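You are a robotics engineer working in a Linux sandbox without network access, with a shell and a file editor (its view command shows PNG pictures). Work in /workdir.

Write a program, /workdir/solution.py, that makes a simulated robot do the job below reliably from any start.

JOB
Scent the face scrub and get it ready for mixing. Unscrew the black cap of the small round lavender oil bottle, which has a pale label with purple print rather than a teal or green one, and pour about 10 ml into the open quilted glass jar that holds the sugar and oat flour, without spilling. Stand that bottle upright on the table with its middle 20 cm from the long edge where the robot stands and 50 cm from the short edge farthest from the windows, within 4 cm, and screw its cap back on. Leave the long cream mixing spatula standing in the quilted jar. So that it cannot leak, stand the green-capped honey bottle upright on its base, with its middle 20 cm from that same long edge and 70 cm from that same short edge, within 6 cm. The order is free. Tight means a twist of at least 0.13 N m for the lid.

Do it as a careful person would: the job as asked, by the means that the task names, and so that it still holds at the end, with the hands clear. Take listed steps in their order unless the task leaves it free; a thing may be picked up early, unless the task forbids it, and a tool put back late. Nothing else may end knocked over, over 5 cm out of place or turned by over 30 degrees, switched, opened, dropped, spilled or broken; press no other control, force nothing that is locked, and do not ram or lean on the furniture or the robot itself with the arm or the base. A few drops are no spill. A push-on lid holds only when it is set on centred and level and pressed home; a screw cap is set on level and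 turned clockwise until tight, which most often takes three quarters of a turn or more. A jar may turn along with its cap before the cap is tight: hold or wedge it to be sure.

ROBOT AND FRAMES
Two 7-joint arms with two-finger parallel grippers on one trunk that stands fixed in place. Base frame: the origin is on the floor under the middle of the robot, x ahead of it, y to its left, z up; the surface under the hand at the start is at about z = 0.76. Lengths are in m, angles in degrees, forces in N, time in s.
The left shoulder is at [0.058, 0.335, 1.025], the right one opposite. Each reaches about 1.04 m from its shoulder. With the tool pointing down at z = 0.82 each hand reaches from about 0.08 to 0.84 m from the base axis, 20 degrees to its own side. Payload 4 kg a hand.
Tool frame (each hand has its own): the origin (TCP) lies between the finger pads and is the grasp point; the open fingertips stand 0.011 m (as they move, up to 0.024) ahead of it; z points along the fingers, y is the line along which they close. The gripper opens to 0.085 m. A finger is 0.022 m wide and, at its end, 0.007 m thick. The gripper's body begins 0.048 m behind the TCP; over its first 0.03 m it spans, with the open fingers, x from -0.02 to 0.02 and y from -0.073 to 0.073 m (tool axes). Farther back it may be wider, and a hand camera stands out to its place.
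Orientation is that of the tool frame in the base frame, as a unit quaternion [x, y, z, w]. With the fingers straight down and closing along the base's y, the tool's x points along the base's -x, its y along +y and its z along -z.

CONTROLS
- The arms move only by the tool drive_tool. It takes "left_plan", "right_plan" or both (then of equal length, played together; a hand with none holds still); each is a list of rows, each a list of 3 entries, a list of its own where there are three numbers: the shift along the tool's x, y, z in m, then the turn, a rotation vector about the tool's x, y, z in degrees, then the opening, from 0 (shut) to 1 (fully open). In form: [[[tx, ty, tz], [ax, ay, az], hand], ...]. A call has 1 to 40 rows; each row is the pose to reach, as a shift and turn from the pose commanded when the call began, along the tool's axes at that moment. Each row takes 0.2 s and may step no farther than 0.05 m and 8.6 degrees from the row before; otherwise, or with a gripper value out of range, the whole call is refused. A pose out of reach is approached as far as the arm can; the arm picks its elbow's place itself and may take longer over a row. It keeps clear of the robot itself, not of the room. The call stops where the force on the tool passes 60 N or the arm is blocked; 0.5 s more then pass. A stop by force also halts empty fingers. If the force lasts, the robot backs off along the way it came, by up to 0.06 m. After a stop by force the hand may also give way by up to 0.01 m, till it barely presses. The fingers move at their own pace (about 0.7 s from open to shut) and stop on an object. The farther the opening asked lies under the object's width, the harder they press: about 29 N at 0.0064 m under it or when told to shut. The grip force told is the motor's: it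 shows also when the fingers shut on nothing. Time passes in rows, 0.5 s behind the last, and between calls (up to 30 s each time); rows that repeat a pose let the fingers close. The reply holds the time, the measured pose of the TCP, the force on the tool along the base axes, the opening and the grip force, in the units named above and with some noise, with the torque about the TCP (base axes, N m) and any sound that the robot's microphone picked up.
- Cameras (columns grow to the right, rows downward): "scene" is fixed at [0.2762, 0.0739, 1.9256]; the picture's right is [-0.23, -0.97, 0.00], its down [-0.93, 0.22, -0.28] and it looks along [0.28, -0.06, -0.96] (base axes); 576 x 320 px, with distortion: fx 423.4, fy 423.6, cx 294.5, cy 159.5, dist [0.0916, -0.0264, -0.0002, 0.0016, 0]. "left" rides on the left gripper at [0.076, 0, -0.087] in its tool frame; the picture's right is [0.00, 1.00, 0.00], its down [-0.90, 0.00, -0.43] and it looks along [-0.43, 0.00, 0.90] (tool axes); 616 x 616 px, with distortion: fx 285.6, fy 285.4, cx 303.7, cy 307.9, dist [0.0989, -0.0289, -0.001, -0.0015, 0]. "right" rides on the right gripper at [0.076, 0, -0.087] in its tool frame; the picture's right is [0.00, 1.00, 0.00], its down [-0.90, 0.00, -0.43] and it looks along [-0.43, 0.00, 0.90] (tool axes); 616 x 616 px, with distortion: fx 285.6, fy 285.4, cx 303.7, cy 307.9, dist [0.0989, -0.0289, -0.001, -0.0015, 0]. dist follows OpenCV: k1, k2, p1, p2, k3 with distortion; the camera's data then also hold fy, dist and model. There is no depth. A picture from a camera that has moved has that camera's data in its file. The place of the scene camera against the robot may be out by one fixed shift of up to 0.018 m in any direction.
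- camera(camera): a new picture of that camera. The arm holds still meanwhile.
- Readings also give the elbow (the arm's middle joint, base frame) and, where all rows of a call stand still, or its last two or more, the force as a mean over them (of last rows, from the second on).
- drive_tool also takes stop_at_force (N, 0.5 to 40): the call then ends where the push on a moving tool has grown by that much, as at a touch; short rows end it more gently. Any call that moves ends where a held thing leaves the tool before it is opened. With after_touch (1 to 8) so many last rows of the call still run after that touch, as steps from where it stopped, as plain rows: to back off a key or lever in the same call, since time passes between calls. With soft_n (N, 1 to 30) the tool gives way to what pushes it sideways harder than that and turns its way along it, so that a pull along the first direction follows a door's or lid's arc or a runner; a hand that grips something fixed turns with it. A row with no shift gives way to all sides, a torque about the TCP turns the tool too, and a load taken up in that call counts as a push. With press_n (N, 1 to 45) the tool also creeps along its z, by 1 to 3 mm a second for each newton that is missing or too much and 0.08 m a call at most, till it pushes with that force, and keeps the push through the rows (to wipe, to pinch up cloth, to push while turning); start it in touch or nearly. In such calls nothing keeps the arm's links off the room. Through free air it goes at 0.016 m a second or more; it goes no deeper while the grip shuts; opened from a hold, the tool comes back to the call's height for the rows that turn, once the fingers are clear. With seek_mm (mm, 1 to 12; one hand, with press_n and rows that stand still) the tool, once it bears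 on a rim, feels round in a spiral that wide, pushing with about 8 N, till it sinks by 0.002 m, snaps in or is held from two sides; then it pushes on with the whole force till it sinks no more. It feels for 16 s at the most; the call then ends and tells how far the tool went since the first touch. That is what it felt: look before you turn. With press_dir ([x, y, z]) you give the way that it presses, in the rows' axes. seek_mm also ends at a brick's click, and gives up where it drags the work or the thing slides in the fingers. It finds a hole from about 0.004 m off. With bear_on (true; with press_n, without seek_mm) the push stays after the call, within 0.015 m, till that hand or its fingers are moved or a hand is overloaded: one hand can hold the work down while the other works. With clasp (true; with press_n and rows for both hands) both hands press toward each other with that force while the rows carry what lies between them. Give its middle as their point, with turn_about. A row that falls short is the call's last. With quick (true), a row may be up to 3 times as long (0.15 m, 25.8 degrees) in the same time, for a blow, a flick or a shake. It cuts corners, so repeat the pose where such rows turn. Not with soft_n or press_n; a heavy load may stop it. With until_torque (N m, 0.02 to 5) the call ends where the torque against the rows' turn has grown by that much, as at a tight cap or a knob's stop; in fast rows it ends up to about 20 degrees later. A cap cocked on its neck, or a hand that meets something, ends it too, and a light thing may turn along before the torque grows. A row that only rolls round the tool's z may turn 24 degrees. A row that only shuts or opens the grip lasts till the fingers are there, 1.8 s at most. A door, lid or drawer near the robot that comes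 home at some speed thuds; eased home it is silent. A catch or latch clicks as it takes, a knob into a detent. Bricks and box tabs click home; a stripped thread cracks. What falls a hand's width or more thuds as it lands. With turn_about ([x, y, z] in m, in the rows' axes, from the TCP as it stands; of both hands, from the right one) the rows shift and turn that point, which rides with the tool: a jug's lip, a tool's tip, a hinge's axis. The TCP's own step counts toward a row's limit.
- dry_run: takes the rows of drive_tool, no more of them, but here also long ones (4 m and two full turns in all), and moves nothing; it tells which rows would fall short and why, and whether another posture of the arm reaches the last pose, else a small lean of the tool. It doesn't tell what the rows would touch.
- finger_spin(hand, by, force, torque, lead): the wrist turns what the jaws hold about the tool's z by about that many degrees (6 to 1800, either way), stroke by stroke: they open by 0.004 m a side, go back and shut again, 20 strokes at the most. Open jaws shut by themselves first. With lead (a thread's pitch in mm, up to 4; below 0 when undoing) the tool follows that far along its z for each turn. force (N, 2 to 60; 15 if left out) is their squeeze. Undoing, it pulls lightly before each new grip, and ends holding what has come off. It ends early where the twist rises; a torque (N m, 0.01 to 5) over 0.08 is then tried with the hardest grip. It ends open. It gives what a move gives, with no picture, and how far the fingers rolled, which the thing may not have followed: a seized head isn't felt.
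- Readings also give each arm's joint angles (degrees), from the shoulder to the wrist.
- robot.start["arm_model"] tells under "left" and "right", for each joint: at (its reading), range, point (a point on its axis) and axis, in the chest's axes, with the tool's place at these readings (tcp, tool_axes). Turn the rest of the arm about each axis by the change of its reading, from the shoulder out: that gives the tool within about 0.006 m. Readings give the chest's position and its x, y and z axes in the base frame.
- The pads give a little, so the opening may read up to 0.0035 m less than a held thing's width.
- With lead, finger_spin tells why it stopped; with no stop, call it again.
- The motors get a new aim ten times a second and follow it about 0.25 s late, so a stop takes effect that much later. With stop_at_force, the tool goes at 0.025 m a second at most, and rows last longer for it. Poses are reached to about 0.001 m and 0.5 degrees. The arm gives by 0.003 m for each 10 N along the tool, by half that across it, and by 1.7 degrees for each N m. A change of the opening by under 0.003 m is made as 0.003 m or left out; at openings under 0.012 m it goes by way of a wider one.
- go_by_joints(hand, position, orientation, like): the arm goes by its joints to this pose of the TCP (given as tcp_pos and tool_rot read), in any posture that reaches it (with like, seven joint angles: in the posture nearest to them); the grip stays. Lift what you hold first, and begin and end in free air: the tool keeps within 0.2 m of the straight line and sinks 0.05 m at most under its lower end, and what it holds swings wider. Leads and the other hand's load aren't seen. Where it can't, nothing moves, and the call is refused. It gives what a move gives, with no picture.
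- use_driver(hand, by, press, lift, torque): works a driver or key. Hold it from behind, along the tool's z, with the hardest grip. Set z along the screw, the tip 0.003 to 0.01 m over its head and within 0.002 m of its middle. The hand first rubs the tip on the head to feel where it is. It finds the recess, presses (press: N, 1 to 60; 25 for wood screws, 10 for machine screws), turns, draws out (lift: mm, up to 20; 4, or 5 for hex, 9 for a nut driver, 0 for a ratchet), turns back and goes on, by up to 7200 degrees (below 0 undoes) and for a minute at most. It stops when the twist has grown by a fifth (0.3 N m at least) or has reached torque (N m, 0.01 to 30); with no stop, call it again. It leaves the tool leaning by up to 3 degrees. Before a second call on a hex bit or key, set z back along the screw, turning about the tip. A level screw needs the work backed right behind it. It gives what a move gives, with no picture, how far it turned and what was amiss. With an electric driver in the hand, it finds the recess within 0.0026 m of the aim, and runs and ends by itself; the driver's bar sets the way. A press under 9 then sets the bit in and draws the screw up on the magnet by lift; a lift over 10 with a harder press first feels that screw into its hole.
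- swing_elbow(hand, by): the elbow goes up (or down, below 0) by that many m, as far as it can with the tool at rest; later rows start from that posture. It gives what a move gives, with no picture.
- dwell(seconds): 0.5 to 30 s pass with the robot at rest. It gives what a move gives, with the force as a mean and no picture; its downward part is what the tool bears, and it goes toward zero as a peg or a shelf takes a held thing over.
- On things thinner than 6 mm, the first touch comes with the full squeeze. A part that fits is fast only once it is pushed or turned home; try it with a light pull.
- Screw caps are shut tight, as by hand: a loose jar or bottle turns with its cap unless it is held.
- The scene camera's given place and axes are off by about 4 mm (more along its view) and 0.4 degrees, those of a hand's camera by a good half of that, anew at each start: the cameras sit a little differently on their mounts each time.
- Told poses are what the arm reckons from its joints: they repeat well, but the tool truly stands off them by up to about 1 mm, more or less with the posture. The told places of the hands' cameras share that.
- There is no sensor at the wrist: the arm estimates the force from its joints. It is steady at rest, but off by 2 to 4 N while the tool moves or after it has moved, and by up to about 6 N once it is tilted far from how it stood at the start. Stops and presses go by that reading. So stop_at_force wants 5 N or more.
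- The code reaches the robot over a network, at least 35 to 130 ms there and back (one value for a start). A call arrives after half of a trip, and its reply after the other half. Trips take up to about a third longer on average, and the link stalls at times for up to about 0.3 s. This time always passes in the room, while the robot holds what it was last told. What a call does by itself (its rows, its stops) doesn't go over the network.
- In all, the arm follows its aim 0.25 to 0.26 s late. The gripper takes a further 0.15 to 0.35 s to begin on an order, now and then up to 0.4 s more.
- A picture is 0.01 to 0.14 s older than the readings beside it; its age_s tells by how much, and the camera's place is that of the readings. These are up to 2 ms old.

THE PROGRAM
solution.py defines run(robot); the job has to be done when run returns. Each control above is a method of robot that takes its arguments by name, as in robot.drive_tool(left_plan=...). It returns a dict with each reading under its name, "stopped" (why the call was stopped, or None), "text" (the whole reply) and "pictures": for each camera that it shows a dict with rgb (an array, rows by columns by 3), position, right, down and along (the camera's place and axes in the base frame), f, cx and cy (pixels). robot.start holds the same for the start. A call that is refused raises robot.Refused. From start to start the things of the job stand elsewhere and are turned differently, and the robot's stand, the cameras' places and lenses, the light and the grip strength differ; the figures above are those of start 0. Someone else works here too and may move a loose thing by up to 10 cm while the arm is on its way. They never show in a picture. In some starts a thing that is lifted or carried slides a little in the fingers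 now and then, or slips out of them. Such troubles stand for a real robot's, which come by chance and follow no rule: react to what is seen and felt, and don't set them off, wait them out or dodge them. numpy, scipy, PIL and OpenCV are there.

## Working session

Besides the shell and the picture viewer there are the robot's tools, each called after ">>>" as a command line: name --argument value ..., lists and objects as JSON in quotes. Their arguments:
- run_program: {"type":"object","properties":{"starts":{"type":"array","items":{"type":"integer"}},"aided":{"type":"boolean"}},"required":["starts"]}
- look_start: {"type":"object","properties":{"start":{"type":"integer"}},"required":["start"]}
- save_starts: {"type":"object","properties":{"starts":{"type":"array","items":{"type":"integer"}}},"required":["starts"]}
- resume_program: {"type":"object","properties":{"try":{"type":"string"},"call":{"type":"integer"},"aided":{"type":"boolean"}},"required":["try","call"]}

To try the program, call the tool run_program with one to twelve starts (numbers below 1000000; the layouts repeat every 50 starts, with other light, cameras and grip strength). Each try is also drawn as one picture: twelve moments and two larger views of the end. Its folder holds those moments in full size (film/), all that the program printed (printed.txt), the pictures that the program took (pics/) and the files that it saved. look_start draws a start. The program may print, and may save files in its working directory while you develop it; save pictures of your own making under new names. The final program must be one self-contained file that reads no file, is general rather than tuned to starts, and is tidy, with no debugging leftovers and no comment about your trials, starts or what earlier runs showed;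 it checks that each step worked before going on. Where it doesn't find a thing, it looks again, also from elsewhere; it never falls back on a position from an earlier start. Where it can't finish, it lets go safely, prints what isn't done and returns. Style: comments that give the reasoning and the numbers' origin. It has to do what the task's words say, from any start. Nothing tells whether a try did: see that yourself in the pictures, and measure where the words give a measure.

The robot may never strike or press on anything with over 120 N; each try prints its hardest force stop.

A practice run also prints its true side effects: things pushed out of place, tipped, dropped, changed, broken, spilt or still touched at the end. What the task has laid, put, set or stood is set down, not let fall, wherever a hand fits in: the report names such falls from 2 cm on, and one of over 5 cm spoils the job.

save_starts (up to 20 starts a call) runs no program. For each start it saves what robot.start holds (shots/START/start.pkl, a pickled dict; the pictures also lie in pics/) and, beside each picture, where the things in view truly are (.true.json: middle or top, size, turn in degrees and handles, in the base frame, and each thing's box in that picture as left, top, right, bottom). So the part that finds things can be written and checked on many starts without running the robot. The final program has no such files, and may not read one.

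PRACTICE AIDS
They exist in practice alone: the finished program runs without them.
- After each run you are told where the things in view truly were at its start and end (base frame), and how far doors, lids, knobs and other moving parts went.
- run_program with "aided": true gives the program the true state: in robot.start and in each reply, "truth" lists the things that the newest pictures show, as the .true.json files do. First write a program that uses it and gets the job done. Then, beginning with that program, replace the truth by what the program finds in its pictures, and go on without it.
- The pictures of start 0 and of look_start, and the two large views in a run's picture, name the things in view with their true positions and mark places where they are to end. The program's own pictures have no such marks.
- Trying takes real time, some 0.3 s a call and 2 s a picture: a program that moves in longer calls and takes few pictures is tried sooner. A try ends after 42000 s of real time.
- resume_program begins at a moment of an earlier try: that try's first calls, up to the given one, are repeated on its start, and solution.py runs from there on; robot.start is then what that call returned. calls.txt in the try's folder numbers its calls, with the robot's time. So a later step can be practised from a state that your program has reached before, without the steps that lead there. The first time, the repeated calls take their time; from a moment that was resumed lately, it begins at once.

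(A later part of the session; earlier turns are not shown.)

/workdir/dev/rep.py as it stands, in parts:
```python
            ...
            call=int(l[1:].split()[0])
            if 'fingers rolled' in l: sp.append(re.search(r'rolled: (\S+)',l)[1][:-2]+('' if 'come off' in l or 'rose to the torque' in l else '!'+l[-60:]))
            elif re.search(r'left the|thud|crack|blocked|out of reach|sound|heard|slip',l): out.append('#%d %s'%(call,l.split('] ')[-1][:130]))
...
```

>>> run_program --starts '[151,159,170,172,174,175,176,177,178,180,181,182]'

```text
start 151: the program ran to its end; ended at 361 s after 149 calls; force stops 0; side effects: none; picture: runs/029_start151/film.png
truly, at the start (base frame, m): lavender oil bottle middle [0.785, 0.365, 0.8], turned -80.0 degrees; quilted glass jar middle [0.94, 0.091, 0.811], turned 142.0 degrees; white table top [0.75, 0.05, 0.76], turned -90.0 degrees; mixing spatula middle [0.58, -0.157, 0.762], turned 87.0 degrees; honey bottle middle [0.766, 0.091, 0.788], turned -66.0 degrees
truly, at the end (base frame, m): lavender oil bottle middle [0.552, 0.251, 0.8], turned -97.0 degrees; quilted glass jar middle [0.94, 0.091, 0.811], turned 142.0 degrees; white table top [0.75, 0.05, 0.76], turned -90.0 degrees; mixing spatula middle [0.928, 0.088, 0.856], turned 23.0 degrees; honey bottle middle [0.553, 0.05, 0.849], turned 2.0 degrees; lid middle [0.552, 0.251, 0.835], turned 172.0 degrees; vanilla cap middle [0.71, 0.295, 0.858], turned -78.0 degrees; lid middle [0.75, 0.435, 0.834], turned -105.0 degrees; kitchen scale tare button middle [0.639, -0.58, 0.779], slid to -0.0 (shut 0.0, open 0.002); gift jar lid middle [0.705, 0.55, 0.811], turned -90.0 degrees; honey flip lid middle [0.553, 0.049,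 0.947], turned to -0.0 degrees (shut 0.0, open 165.0); honey cap middle [0.553, 0.05, 0.934], turned 2.0 degrees; vanilla extract bottle middle [0.71, 0.295, 0.811], turned -78.0 degrees; lid middle [0.665, 0.675, 0.834], turned -70.0 degrees; small gift jar middle [0.705, 0.55, 0.788], turned -90.0 degrees; tea tree oil bottle middle [0.75, 0.435, 0.8], turned -105.0 degrees
truly, parts that move: kitchen scale tare button slides from 0 (shut) to 2 (open) mm: -0 at the start, -0 to -0 on the way, -0 at the end; honey flip lid turns from 0 (shut) to 165 (open) degrees: 0 at the start, 0 to 0 on the way, -0 at the end

start 159: the program ran to its end; ended at 387 s after 154 calls; force stops 0; side effects: none; picture: runs/029_start159/film.png
truly, at the start (base frame, m): lavender oil bottle middle [0.735, 0.315, 0.8], turned -80.0 degrees; quilted glass jar middle [0.519, -0.153, 0.811], turned -110.0 degrees; mixing spatula middle [0.548, -0.311, 0.762], turned -70.0 degrees; honey bottle middle [0.716, 0.041, 0.788], turned -66.0 degrees; vanilla cap middle [0.66, 0.245, 0.858], turned -78.0 degrees; large measuring spoon middle [0.715, -0.142, 0.769], turned 20.0 degrees
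truly, at the end (base frame, m): lavender oil bottle middle [0.501, 0.2, 0.8], turned -97.0 degrees; quilted glass jar middle [0.519, -0.153, 0.811], turned -110.0 degrees; white table top [0.7, 0.0, 0.76], turned -90.0 degrees; mixing spatula middle [0.522, -0.152, 0.857], turned -98.0 degrees; honey bottle middle [0.5, -0.003, 0.849], turned -123.0 degrees; lid middle [0.501, 0.2, 0.834], turned 174.0 degrees; vanilla cap middle [0.66, 0.245, 0.858], turned -78.0 degrees; lid middle [0.7, 0.385, 0.834], turned -105.0 degrees; small gift jar middle [0.655, 0.5, 0.788], turned -90.0 degrees; tea tree oil bottle middle [0.7, 0.385, 0.8], turned -105.0 degrees; kitchen scale tare button middle [0.589, -0.63, 0.779], slid to -0.0 (shut 0.0, open 0.002); vanilla extract bottle middle [0.66, 0.245, 0.811], turned -78.0 degrees; small measuring spoon middle [0.691, -0.399, 0.765], turned -2.0 degrees; kitchen scale middle [0.675, -0.575, 0.769], turned -90.0 degrees; medium measuring spoon middle [0.709, -0.35, 0.766], turned 7.0 degrees
truly, parts that move: honey flip lid turns from 0 (shut) to 165 (open) degrees: 0 at the start, 0 to 0 on the way, -0 at the end; kitchen scale tare button slides from 0 (shut) to 2 (open) mm: -0 at the start, -0 to -0 on the way, -0 at the end

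start 170: the program ran to its end; ended at 387 s after 141 calls; force stops 0; side effects: none; picture: runs/029_start170/film.png
truly, at the start (base frame, m): lavender oil bottle middle [0.735, 0.315, 0.8], turned -80.0 degrees; quilted glass jar middle [0.944, 0.003, 0.811], turned -92.0 degrees; white table top [0.7, 0.0, 0.76], turned -90.0 degrees; mixing spatula middle [0.505, -0.234, 0.762], turned -180.0 degrees; honey bottle middle [0.716, 0.041, 0.788], turned -66.0 degrees; vanilla cap middle [0.66, 0.245, 0.858], turned -78.0 degrees; lid middle [0.7, 0.385, 0.834], turned -105.0 degrees; vanilla extract bottle middle [0.66, 0.245, 0.811], turned -78.0 degrees; lid middle [0.735, 0.315, 0.834], turned -80.0 degrees; gift jar lid middle [0.655, 0.5, 0.811], turned -90.0 degrees; tea tree oil bottle middle [0.7, 0.385, 0.8], turned -105.0 degrees; small gift jar middle [0.655, 0.5, 0.788], turned -90.0 degrees; metal screw band middle [0.685, 0.148, 0.768], turned -60.0 degrees; large measuring spoon middle [0.715, -0.142, 0.769], turned 20.0 degrees
truly, at the end (base frame, m): lavender oil bottle middle [0.499, 0.199, 0.8], turned -97.0 degrees; quilted glass jar middle [0.944, 0.003, 0.811], turned -92.0 degrees; white table top [0.7, 0.0, 0.76], turned -90.0 degrees; mixing spatula middle [0.948, 0.004, 0.856], turned -159.0 degrees; honey bottle middle [0.498, 0.002, 0.849], turned 2.0 degrees; lid middle [0.499, 0.199, 0.835], turned 172.0 degrees; gift jar lid middle [0.655, 0.5, 0.811], turned -90.0 degrees; vanilla cap middle [0.66, 0.245, 0.858], turned -78.0 degrees; lid middle [0.7, 0.385, 0.834], turned -105.0 degrees; lid middle [0.615, 0.625, 0.834], turned -70.0 degrees; small gift jar middle [0.655, 0.5, 0.788], turned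 -90.0 degrees; tea tree oil bottle middle [0.7, 0.385, 0.8], turned -105.0 degrees; eucalyptus oil bottle middle [0.615, 0.625, 0.8], turned -70.0 degrees; kitchen scale tare button middle [0.589, -0.63, 0.779], slid to -0.0 (shut 0.0, open 0.002); vanilla extract bottle middle [0.66, 0.245, 0.811], turned -78.0 degrees; small measuring spoon middle [0.691, -0.399, 0.765], turned -2.0 degrees
truly, parts that move: honey flip lid turns from 0 (shut) to 165 (open) degrees: 0 at the start, 0 to 0 on the way, -0 at the end; kitchen scale tare button slides from 0 (shut) to 2 (open) mm: -0 at the start, -0 to -0 on the way, -0 at the end

start 172: the program ran to its end; ended at 346 s after 135 calls; force stops 0; side effects: none; picture: runs/029_start172/film.png
truly, at the start (base frame, m): lavender oil bottle middle [0.685, 0.315, 0.8], turned -80.0 degrees; quilted glass jar middle [0.796, -0.082, 0.811], turned 2.0 degrees; white table top [0.65, 0.0, 0.76], turned -90.0 degrees; mixing spatula middle [0.488, -0.125, 0.762], turned 135.0 degrees; honey bottle middle [0.666, 0.041, 0.788], turned -66.0 degrees; vanilla cap middle [0.61, 0.245, 0.858], turned -78.0 degrees; lid middle [0.65, 0.385, 0.834], turned -105.0 degrees; vanilla extract bottle middle [0.61, 0.245, 0.811], turned -78.0 degrees; lid middle [0.685, 0.315, 0.834], turned -80.0 degrees; tea tree oil bottle middle [0.65, 0.385, 0.8], turned -105.0 degrees; gift jar lid middle [0.605, 0.5, 0.811], turned -90.0 degrees; small gift jar middle [0.605, 0.5, 0.788], turned -90.0 degrees; metal screw band middle [0.635, 0.148, 0.768], turned -60.0 degrees; flat metal lid middle [0.635, 0.148, 0.761], turned -76.0 degrees; lid middle [0.565, 0.625, 0.834], turned -70.0 degrees
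truly, at the end (base frame, m): lavender oil bottle middle [0.452, 0.197, 0.8], turned -99.0 degrees; quilted glass jar middle [0.796, -0.082, 0.811], turned 2.0 degrees; white table top [0.65, 0.0, 0.76], turned -90.0 degrees; mixing spatula middle [0.796, -0.083, 0.856], turned 12.0 degrees; honey bottle middle [0.454, -0.001, 0.849], turned 6.0 degrees; lid middle [0.452, 0.197, 0.834], turned 169.0 degrees; gift jar lid middle [0.605, 0.5, 0.811], turned -90.0 degrees; lid middle [0.65, 0.385, 0.834], turned -105.0 degrees; vanilla cap middle [0.61, 0.245, 0.858], turned -78.0 degrees; lid middle [0.565, 0.625, 0.834], turned -70.0 degrees; small gift jar middle [0.605, 0.5, 0.788], turned -90.0 degrees; tea tree oil bottle middle [0.65, 0.385, 0.8], turned -105.0 degrees; vanilla extract bottle middle [0.61, 0.245, 0.811], turned -78.0 degrees; eucalyptus oil bottle middle [0.565, 0.625, 0.8], turned -70.0 degrees; kitchen scale tare button middle [0.539, -0.63, 0.779], slid to -0.0 (shut 0.0, open 0.002); small measuring spoon middle [0.641, -0.399, 0.765], turned -2.0 degrees
truly, parts that move: honey flip lid turns from 0 (shut) to 165 (open) degrees: 0 at the start, 0 to 0 on the way, -0 at the end; kitchen scale tare button slides from 0 (shut) to 2 (open) mm: -0 at the start, -0 to -0 on the way, -0 at the end

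start 174: the program ran to its end; ended at 352 s after 141 calls; force stops 0; side effects: none; picture: runs/029_start174/film.png
truly, at the start (base frame, m): lavender oil bottle middle [0.785, 0.365, 0.8], turned -80.0 degrees; quilted glass jar middle [0.75, -0.214, 0.811], turned -153.0 degrees; mixing spatula middle [0.471, -0.209, 0.762], turned 124.0 degrees; honey bottle middle [0.766, 0.091, 0.788], turned -66.0 degrees
truly, at the end (base frame, m): lavender oil bottle middle [0.55, 0.255, 0.8], turned -96.0 degrees; quilted glass jar middle [0.75, -0.214, 0.811], turned -153.0 degrees; white table top [0.75, 0.05, 0.76], turned -90.0 degrees; mixing spatula middle [0.753, -0.216, 0.857], turned 113.0 degrees; honey bottle middle [0.548, 0.054, 0.849], turned 4.0 degrees; lid middle [0.55, 0.255, 0.835], turned 172.0 degrees; vanilla cap middle [0.71, 0.295, 0.858], turned -78.0 degrees; honey flip lid middle [0.548, 0.053, 0.947], turned to -0.0 degrees (shut 0.0, open 165.0); kitchen scale tare button middle [0.639, -0.58, 0.779], slid to -0.0 (shut 0.0, open 0.002); honey cap middle [0.548, 0.054, 0.934], turned 4.0 degrees; lid middle [0.75, 0.435, 0.834], turned -105.0 degrees; gift jar lid middle [0.705, 0.55, 0.811], turned -90.0 degrees; vanilla extract bottle middle [0.71, 0.295, 0.811], turned -78.0 degrees; lid middle [0.665, 0.675, 0.834], turned -70.0 degrees; small gift jar middle [0.705, 0.55, 0.788], turned -90.0 degrees
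truly, parts that move: kitchen scale tare button slides from 0 (shut) to 2 (open) mm: -0 at the start, -0 to -0 on the way, -0 at the end; honey flip lid turns from 0 (shut) to 165 (open) degrees: 0 at the start, 0 to 0 on the way, -0 at the end

start 175: the program ran to its end; ended at 402 s after 165 calls; force stops 0; side effects: none; picture: runs/029_start175/film.png
truly, at the start (base frame, m): lavender oil bottle middle [0.785, 0.315, 0.8], turned -80.0 degrees; quilted glass jar middle [0.944, -0.059, 0.811], turned -150.0 degrees; white table top [0.75, 0.0, 0.76], turned -90.0 degrees; mixing spatula middle [0.693, -0.246, 0.762], turned -25.0 degrees; honey bottle middle [0.766, 0.041, 0.788], turned -66.0 degrees
truly, at the end (base frame, m): lavender oil bottle middle [0.554, 0.198, 0.8], turned -96.0 degrees; quilted glass jar middle [0.944, -0.059, 0.811], turned -150.0 degrees; white table top [0.75, 0.0, 0.76], turned -90.0 degrees; mixing spatula middle [0.942, -0.063, 0.856], turned 23.0 degrees; honey bottle middle [0.555, -0.003, 0.849], turned -1.0 degrees; lid middle [0.554, 0.198, 0.835], turned 172.0 degrees; gift jar lid middle [0.705, 0.5, 0.811], turned -90.0 degrees; lid middle [0.665, 0.625, 0.834], turned -70.0 degrees; vanilla cap middle [0.71, 0.245, 0.858], turned -78.0 degrees; lid middle [0.75, 0.385, 0.834], turned -105.0 degrees; small gift jar middle [0.705, 0.5, 0.788], turned -90.0 degrees; kitchen scale tare button middle [0.639, -0.63, 0.779], slid to -0.0 (shut 0.0, open 0.002); eucalyptus oil bottle middle [0.665, 0.625, 0.8], turned -70.0 degrees
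truly, parts that move: honey flip lid turns from 0 (shut) to 165 (open) degrees: 0 at the start, 0 to 0 on the way, -0 at the end; kitchen scale tare button slides from 0 (shut) to 2 (open) mm: -0 at the start, -0 to -0 on the way, -0 at the end
Trying to stand the spatula in the jar: the spatula slipped out of the fingers.

start 176: the program ran to its end; ended at 345 s after 138 calls; force stops 0; side effects: none; picture: runs/029_start176/film.png
truly, at the start (base frame, m): lavender oil bottle middle [0.685, 0.265, 0.8], turned -80.0 degrees; quilted glass jar middle [0.836, 0.025, 0.811], turned 104.0 degrees; mixing spatula middle [0.503, -0.297, 0.762], turned -99.0 degrees; honey bottle middle [0.666, -0.009, 0.788], turned -66.0 degrees; vanilla cap middle [0.61, 0.195, 0.858], turned -78.0 degrees; lid middle [0.65, 0.335, 0.834], turned -105.0 degrees; vanilla extract bottle middle [0.61, 0.195, 0.811], turned -78.0 degrees; large measuring spoon middle [0.665, -0.192, 0.769], turned 20.0 degrees; lid middle [0.685, 0.265, 0.834], turned -80.0 degrees; metal screw band middle [0.635, 0.098, 0.768], turned -60.0 degrees; flat metal lid middle [0.635, 0.098, 0.761], turned -76.0 degrees; gift jar lid middle [0.605, 0.45, 0.811], turned -90.0 degrees; tea tree oil bottle middle [0.65, 0.335, 0.8], turned -105.0 degrees; honey cap middle [0.743, 0.025, 0.788], turned -66.0 degrees
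truly, at the end (base frame, m): lavender oil bottle middle [0.454, 0.151, 0.8], turned -95.0 degrees; quilted glass jar middle [0.836, 0.025, 0.811], turned 105.0 degrees; white table top [0.65, -0.05, 0.76], turned -90.0 degrees; mixing spatula middle [0.839, 0.024, 0.856], turned 25.0 degrees; honey bottle middle [0.451, -0.045, 0.849], turned 1.0 degrees; lid middle [0.565, 0.575, 0.834], turned -70.0 degrees; gift jar lid middle [0.605, 0.45, 0.811], turned -90.0 degrees; lid middle [0.65, 0.335, 0.834], turned -105.0 degrees; small gift jar middle [0.605, 0.45, 0.788], turned -90.0 degrees; eucalyptus oil bottle middle [0.565, 0.575, 0.8], turned -70.0 degrees; lid middle [0.454, 0.151, 0.834], turned 171.0 degrees; vanilla cap middle [0.61, 0.195, 0.858], turned -78.0 degrees; tea tree oil bottle middle [0.65, 0.335, 0.8], turned -105.0 degrees; small measuring spoon middle [0.641, -0.449, 0.765], turned -2.0 degrees; honey flip lid middle [0.451, -0.046, 0.947], turned to -0.0 degrees (shut 0.0, open 165.0); honey cap middle [0.451, -0.045, 0.934], turned 1.0 degrees
truly, parts that move: honey flip lid turns from 0 (shut) to 165 (open) degrees: 0 at the start, 0 to 0 on the way, -0 at the end; kitchen scale tare button slides from 0 (shut) to 2 (open) mm: -0 at the start, -0 to -0 on the way, -0 at the end

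start 177: the program ran to its end; ended at 359 s after 139 calls; force stops 0; side effects: none; picture: runs/029_start177/film.png
truly, at the start (base frame, m): lavender oil bottle middle [0.735, 0.265, 0.8], turned -80.0 degrees; quilted glass jar middle [0.859, -0.151, 0.811], turned 98.0 degrees; mixing spatula middle [0.484, -0.178, 0.762], turned -102.0 degrees; honey bottle middle [0.716, -0.009, 0.788], turned -66.0 degrees; vanilla cap middle [0.66, 0.195, 0.858], turned -78.0 degrees; vanilla extract bottle middle [0.66, 0.195, 0.811], turned -78.0 degrees; large measuring spoon middle [0.715, -0.192, 0.769], turned 20.0 degrees; lid middle [0.7, 0.335, 0.834], turned -105.0 degrees
truly, at the end (base frame, m): lavender oil bottle middle [0.502, 0.149, 0.8], turned -96.0 degrees; quilted glass jar middle [0.859, -0.151, 0.811], turned 98.0 degrees; white table top [0.7, -0.05, 0.76], turned -90.0 degrees; mixing spatula middle [0.855, -0.155, 0.856], turned 28.0 degrees; honey bottle middle [0.504, -0.055, 0.849], turned -2.0 degrees; lid middle [0.615, 0.575, 0.834], turned -70.0 degrees; gift jar lid middle [0.655, 0.45, 0.811], turned -90.0 degrees; lid middle [0.502, 0.149, 0.835], turned 173.0 degrees; lid middle [0.7, 0.335, 0.834], turned -105.0 degrees; eucalyptus oil bottle middle [0.615, 0.575, 0.8], turned -70.0 degrees; small gift jar middle [0.655, 0.45, 0.788], turned -90.0 degrees; honey flip lid middle [0.504, -0.056, 0.947], turned to -0.0 degrees (shut 0.0, open 165.0); vanilla cap middle [0.66, 0.195, 0.858], turned -78.0 degrees; honey cap middle [0.504, -0.055, 0.934], turned -2.0 degrees; tea tree oil bottle middle [0.7, 0.335, 0.8], turned -105.0 degrees; small measuring spoon middle [0.691, -0.449, 0.765], turned -2.0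 degrees
truly, parts that move: honey flip lid turns from 0 (shut) to 165 (open) degrees: 0 at the start, 0 to 0 on the way, -0 at the end

start 178: the program ran to its end; ended at 361 s after 140 calls; force stops 0; side effects: none; picture: runs/029_start178/film.png
truly, at the start (base frame, m): lavender oil bottle middle [0.735, 0.365, 0.8], turned -80.0 degrees; quilted glass jar middle [0.889, 0.041, 0.811], turned -131.0 degrees; mixing spatula middle [0.46, -0.16, 0.762], turned 124.0 degrees; honey bottle middle [0.716, 0.091, 0.788], turned -66.0 degrees; vanilla cap middle [0.66, 0.295, 0.858], turned -78.0 degrees; vanilla extract bottle middle [0.66, 0.295, 0.811], turned -78.0 degrees; lid middle [0.7, 0.435, 0.834], turned -105.0 degrees; lid middle [0.735, 0.365, 0.834], turned -80.0 degrees; metal screw band middle [0.685, 0.198, 0.768], turned -60.0 degrees; flat metal lid middle [0.685, 0.198, 0.761], turned -76.0 degrees; tea tree oil bottle middle [0.7, 0.435, 0.8], turned -105.0 degrees; large measuring spoon middle [0.715, -0.092, 0.769], turned 20.0 degrees; gift jar lid middle [0.655, 0.55, 0.811], turned -90.0 degrees
truly, at the end (base frame, m): lavender oil bottle middle [0.505, 0.244, 0.8], turned -98.0 degrees; quilted glass jar middle [0.889, 0.041, 0.811], turned -131.0 degrees; white table top [0.7, 0.05, 0.76], turned -90.0 degrees; mixing spatula middle [0.892, 0.041, 0.856], turned 175.0 degrees; honey bottle middle [0.505, 0.047, 0.849], turned 6.0 degrees; lid middle [0.505, 0.244, 0.835], turned 171.0 degrees; vanilla cap middle [0.66, 0.295, 0.858], turned -78.0 degrees; lid middle [0.7, 0.435, 0.834], turned -105.0 degrees; gift jar lid middle [0.655, 0.55, 0.811], turned -90.0 degrees; kitchen scale tare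 button middle [0.589, -0.58, 0.779], slid to -0.0 (shut 0.0, open 0.002); vanilla extract bottle middle [0.66, 0.295, 0.811], turned -78.0 degrees; honey flip lid middle [0.505, 0.046, 0.947], turned to -0.0 degrees (shut 0.0, open 165.0); lid middle [0.615, 0.675, 0.834], turned -70.0 degrees; tea tree oil bottle middle [0.7, 0.435, 0.8], turned -105.0 degrees; small gift jar middle [0.655, 0.55, 0.788], turned -90.0 degrees; honey cap middle [0.505, 0.047, 0.934], turned 6.0 degrees
truly, parts that move: honey flip lid turns from 0 (shut) to 165 (open) degrees: 0 at the start, 0 to 0 on the way, -0 at the end; kitchen scale tare button slides from 0 (shut) to 2 (open) mm: -0 at the start, -0 to -0 on the way, -0 at the end

start 180: the program ran to its end; ended at 364 s after 135 calls; force stops 0; side effects: none; picture: runs/029_start180/film.png
truly, at the start (base frame, m): lavender oil bottle middle [0.685, 0.315, 0.8], turned -80.0 degrees; quilted glass jar middle [0.852, -0.12, 0.811], turned -45.0 degrees; mixing spatula middle [0.511, -0.182, 0.762], turned 66.0 degrees; honey bottle middle [0.666, 0.041, 0.788], turned -66.0 degrees; vanilla cap middle [0.61, 0.245, 0.858], turned -78.0 degrees; vanilla extract bottle middle [0.61, 0.245, 0.811], turned -78.0 degrees; large measuring spoon middle [0.665, -0.142, 0.769], turned 20.0 degrees; lid middle [0.685, 0.315, 0.834], turned -80.0 degrees; metal screw band middle [0.635, 0.148, 0.768], turned -60.0 degrees; flat metal lid middle [0.635, 0.148, 0.761], turned -76.0 degrees
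truly, at the end (base frame, m): lavender oil bottle middle [0.45, 0.201, 0.8], turned -97.0 degrees; quilted glass jar middle [0.852, -0.12, 0.811], turned -45.0 degrees; white table top [0.65, 0.0, 0.76], turned -90.0 degrees; mixing spatula middle [0.856, -0.117, 0.855], turned -142.0 degrees; honey bottle middle [0.452, 0.003, 0.849], turned 6.0 degrees; lid middle [0.45, 0.201, 0.835], turned 172.0 degrees; gift jar lid middle [0.605, 0.5, 0.811], turned -90.0 degrees; lid middle [0.65, 0.385, 0.834], turned -105.0 degrees; vanilla cap middle [0.61, 0.245, 0.858], turned -78.0 degrees; lid middle [0.565, 0.625, 0.834], turned -70.0 degrees; small gift jar middle [0.605, 0.5, 0.788], turned -90.0 degrees; tea tree oil bottle middle [0.65, 0.385, 0.8], turned -105.0 degrees; vanilla extract bottle middle [0.61, 0.245, 0.811], turned -78.0 degrees; eucalyptus oil bottle middle [0.565, 0.625, 0.8], turned -70.0 degrees; kitchen scale tare button middle [0.539, -0.63, 0.779], slid to -0.0 (shut 0.0, open 0.002); small measuring spoon middle [0.641, -0.399, 0.765], turned -2.0 degrees
truly, parts that move: honey flip lid turns from 0 (shut) to 165 (open) degrees: 0 at the start, 0 to 0 on the way, -0 at the end; kitchen scale tare button slides from 0 (shut) to 2 (open) mm: -0 at the start, -0 to -0 on the way, -0 at the end

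start 181: the program ran to its end; ended at 397 s after 152 calls; force stops 0; side effects: none; picture: runs/029_start181/film.png
truly, at the start (base frame, m): lavender oil bottle middle [0.735, 0.315, 0.8], turned -80.0 degrees; quilted glass jar middle [0.711, -0.049, 0.811], turned -90.0 degrees; mixing spatula middle [0.563, -0.161, 0.762], turned 73.0 degrees; honey bottle middle [0.716, 0.041, 0.788], turned -66.0 degrees; vanilla cap middle [0.66, 0.245, 0.858], turned -78.0 degrees; lid middle [0.7, 0.385, 0.834], turned -105.0 degrees; vanilla extract bottle middle [0.66, 0.245, 0.811], turned -78.0 degrees; gift jar lid middle [0.655, 0.5, 0.811], turned -90.0 degrees; lid middle [0.735, 0.315, 0.834], turned -80.0 degrees; tea tree oil bottle middle [0.7, 0.385, 0.8], turned -105.0 degrees; small gift jar middle [0.655, 0.5, 0.788], turned -90.0 degrees
truly, at the end (base frame, m): lavender oil bottle middle [0.497, 0.198, 0.8], turned -97.0 degrees; quilted glass jar middle [0.711, -0.049, 0.811], turned -90.0 degrees; white table top [0.7, 0.0, 0.76], turned -90.0 degrees; mixing spatula middle [0.715, -0.052, 0.856], turned 139.0 degrees; honey bottle middle [0.499, -0.002, 0.849], turned 2.0 degrees; lid middle [0.497, 0.198, 0.835], turned 173.0 degrees; gift jar lid middle [0.655, 0.5, 0.811], turned -90.0 degrees; vanilla cap middle [0.66, 0.245, 0.858], turned -78.0 degrees; lid middle [0.7, 0.385, 0.834], turned -105.0 degrees; lid middle [0.615, 0.625, 0.834], turned -70.0 degrees; small gift jar middle [0.655, 0.5, 0.788], turned -90.0 degrees; tea tree oil bottle middle [0.7, 0.385, 0.8], turned -105.0 degrees; eucalyptus oil bottle middle [0.615, 0.625, 0.8], turned -70.0 degrees; kitchen scale tare button middle [0.589, -0.63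, 0.779], slid to -0.0 (shut 0.0, open 0.002); vanilla extract bottle middle [0.66, 0.245, 0.811], turned -78.0 degrees; small measuring spoon middle [0.691, -0.399, 0.765], turned -2.0 degrees
truly, parts that move: honey flip lid turns from 0 (shut) to 165 (open) degrees: 0 at the start, 0 to 0 on the way, -0 at the end; kitchen scale tare button slides from 0 (shut) to 2 (open) mm: -0 at the start, -0 to -0 on the way, -0 at the end

start 182: the program ran to its end; ended at 375 s after 147 calls; force stops 0; side effects: none; picture: runs/029_start182/film.png
truly, at the start (base frame, m): lavender oil bottle middle [0.735, 0.315, 0.8], turned -80.0 degrees; quilted glass jar middle [0.711, -0.049, 0.811], turned -90.0 degrees; mixing spatula middle [0.535, -0.191, 0.762], turned 42.0 degrees; honey bottle middle [0.716, 0.041, 0.788], turned -66.0 degrees; vanilla cap middle [0.66, 0.245, 0.858], turned -78.0 degrees
truly, at the end (base frame, m): lavender oil bottle middle [0.503, 0.202, 0.8], turned -96.0 degrees; quilted glass jar middle [0.711, -0.049, 0.811], turned -90.0 degrees; white table top [0.7, 0.0, 0.76], turned -90.0 degrees; mixing spatula middle [0.715, -0.046, 0.856], turned -87.0 degrees; honey bottle middle [0.505, 0.004, 0.849], turned 2.0 degrees; lid middle [0.503, 0.202, 0.835], turned 174.0 degrees; gift jar lid middle [0.655, 0.5, 0.811], turned -90.0 degrees; vanilla cap middle [0.66, 0.245, 0.858], turned -78.0 degrees; lid middle [0.7, 0.385, 0.834], turned -105.0 degrees; lid middle [0.615, 0.625, 0.834], turned -70.0 degrees; small gift jar middle [0.655, 0.5, 0.788], turned -90.0 degrees; tea tree oil bottle middle [0.7, 0.385, 0.8], turned -105.0 degrees; eucalyptus oil bottle middle [0.615, 0.625, 0.8], turned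 -70.0 degrees; kitchen scale tare button middle [0.589, -0.63, 0.779], slid to -0.0 (shut 0.0, open 0.002); vanilla extract bottle middle [0.66, 0.245, 0.811], turned -78.0 degrees; small measuring spoon middle [0.691, -0.399, 0.765], turned -2.0 degrees
truly, parts that move: honey flip lid turns from 0 (shut) to 165 (open) degrees: 0 at the start, 0 to 0 on the way, -0 at the end; kitchen scale tare button slides from 0 (shut) to 2 (open) mm: -0 at the start, -0 to -0 on the way, -0 at the end
```

```bash
cd /workdir; for d in runs/029_start*; do echo "$d $(grep OIL_LEVEL $d/log.txt | awk '{printf "%s%s ",$2,$3}') | $(grep 'finge' $d/log.txt | grep spin | sed 's/.*\] //' | cut -c1-140 | tr '\n' '#' | sed 's/fingers rolled/fr/g' | cut -c1-330)"; done; N=20 python dev/rep.py 029 2>&1 | cut -c1-200 | head -50
```

```text
runs/029_start151 (np.float64(49.0),np.float64(25.4)) (np.float64(31.5),np.float64(15.6))  | fr: -371.0 | strokes: 4 | stopped: it has come off its thread and is still held#fr: 265.0 | strokes: 4 | stopped: the twist at the wrist rose to the torque asked for#
runs/029_start159 (np.float64(48.5),np.float64(25.2)) (np.float64(31.0),np.float64(15.3))  | fr: -391.0 | strokes: 4 | stopped: it has come off its thread and is still held#fr: 249.0 | strokes: 4 | stopped: the twist at the wrist rose to the torque asked for#
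runs/029_start170 (np.float64(48.8),np.float64(25.3)) (np.float64(30.5),np.float64(15.0))  | fr: -371.0 | strokes: 4 | stopped: it has come off its thread and is still held#fr: 265.0 | strokes: 4 | stopped: the twist at the wrist rose to the torque asked for#
runs/029_start172 (np.float64(49.0),np.float64(25.4)) (np.float64(31.2),np.float64(15.5))  | fr: -371.0 | strokes: 4 | stopped: it has come off its thread and is still held#fr: 264.0 | strokes: 4 | stopped: the twist at the wrist rose to the torque asked for#
runs/029_start174 (np.float64(48.3),np.float64(25.0)) (np.float64(30.5),np.float64(15.0))  | fr: -371.0 | strokes: 4 | stopped: it has come off its thread and is still held#fr: 265.0 | strokes: 4 | stopped: the twist at the wrist rose to the torque asked for#
runs/029_start175 (np.float64(48.8),np.float64(25.3)) (np.float64(31.0),np.float64(15.3))  | fr: -371.0 | strokes: 4 | stopped: it has come off its thread and is still held#fr: 264.0 | strokes: 4 | stopped: the twist at the wrist rose to the torque asked for#
runs/029_start176 (np.float64(48.8),np.float64(25.3)) (np.float64(31.8),np.float64(15.8))  | fr: -371.0 | strokes: 4 | stopped: it has come off its thread and is still held#fr: 249.0 | strokes: 4 | stopped: the twist at the wrist rose to the torque asked for#
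runs/029_start177 (np.float64(48.8),np.float64(25.3)) (np.float64(30.8),np.float64(15.2))  | fr: -371.0 | strokes: 4 | stopped: it has come off its thread and is still held#fr: 265.0 | strokes: 4 | stopped: the twist at the wrist rose to the torque asked for#
runs/029_start178 (np.float64(49.3),np.float64(25.5)) (np.float64(32.2),np.float64(16.1))  | fr: -371.0 | strokes: 4 | stopped: it has come off its thread and is still held#fr: 265.0 | strokes: 4 | stopped: the twist at the wrist rose to the torque asked for#
runs/029_start180 (np.float64(48.8),np.float64(25.3)) (np.float64(30.8),np.float64(15.2))  | fr: -371.0 | strokes: 4 | stopped: it has come off its thread and is still held#fr: 249.0 | strokes: 4 | stopped: the twist at the wrist rose to the torque asked for#
runs/029_start181 (np.float64(48.8),np.float64(25.3)) (np.float64(30.8),np.float64(15.2))  | fr: -371.0 | strokes: 4 | stopped: it has come off its thread and is still held#fr: 265.0 | strokes: 4 | stopped: the twist at the wrist rose to the torque asked for#
runs/029_start182 (np.float64(48.5),np.float64(25.2)) (np.float64(30.5),np.float64(15.0))  | fr: -371.0 | strokes: 4 | stopped: it has come off its thread and is still held#fr: 265.0 | strokes: 4 | stopped: the twist at the wrist rose to the torque asked for#
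029_start151 ml 25.4 15.6 spin -371 265
029_start159 ml 25.2 15.3 spin -391 249
029_start170 ml 25.3 15.0 spin -371 265
029_start172 ml 25.4 15.5 spin -371 264
029_start174 ml 25.0 15.0 spin -371 265
029_start175 ml 25.3 15.3 spin -371 264
      #84 IS_THERE ('spatula', False)
      #96 stopped in row 5 (right hand): the held thing left the tool; the commanded pose is now the measured one
      #98 >> Trying to stand the spatula in the jar: the spatula slipped out of the fingers.
029_start176 ml 25.3 15.8 spin -371 249
029_start177 ml 25.3 15.2 spin -371 265
029_start178 ml 25.5 16.1 spin -371 265
029_start180 ml 25.3 15.2 spin -371 249
      #50 held_looks [22, 0, -1] a[0.0, 4.9, 0.0]
029_start181 ml 25.3 15.2 spin -371 265
      #83 IS_THERE ('honey', False)
      #89 IS_THERE ('honey', False)
029_start182 ml 25.2 15.0 spin -371 265
      #78 IS_THERE ('honey', False)
```

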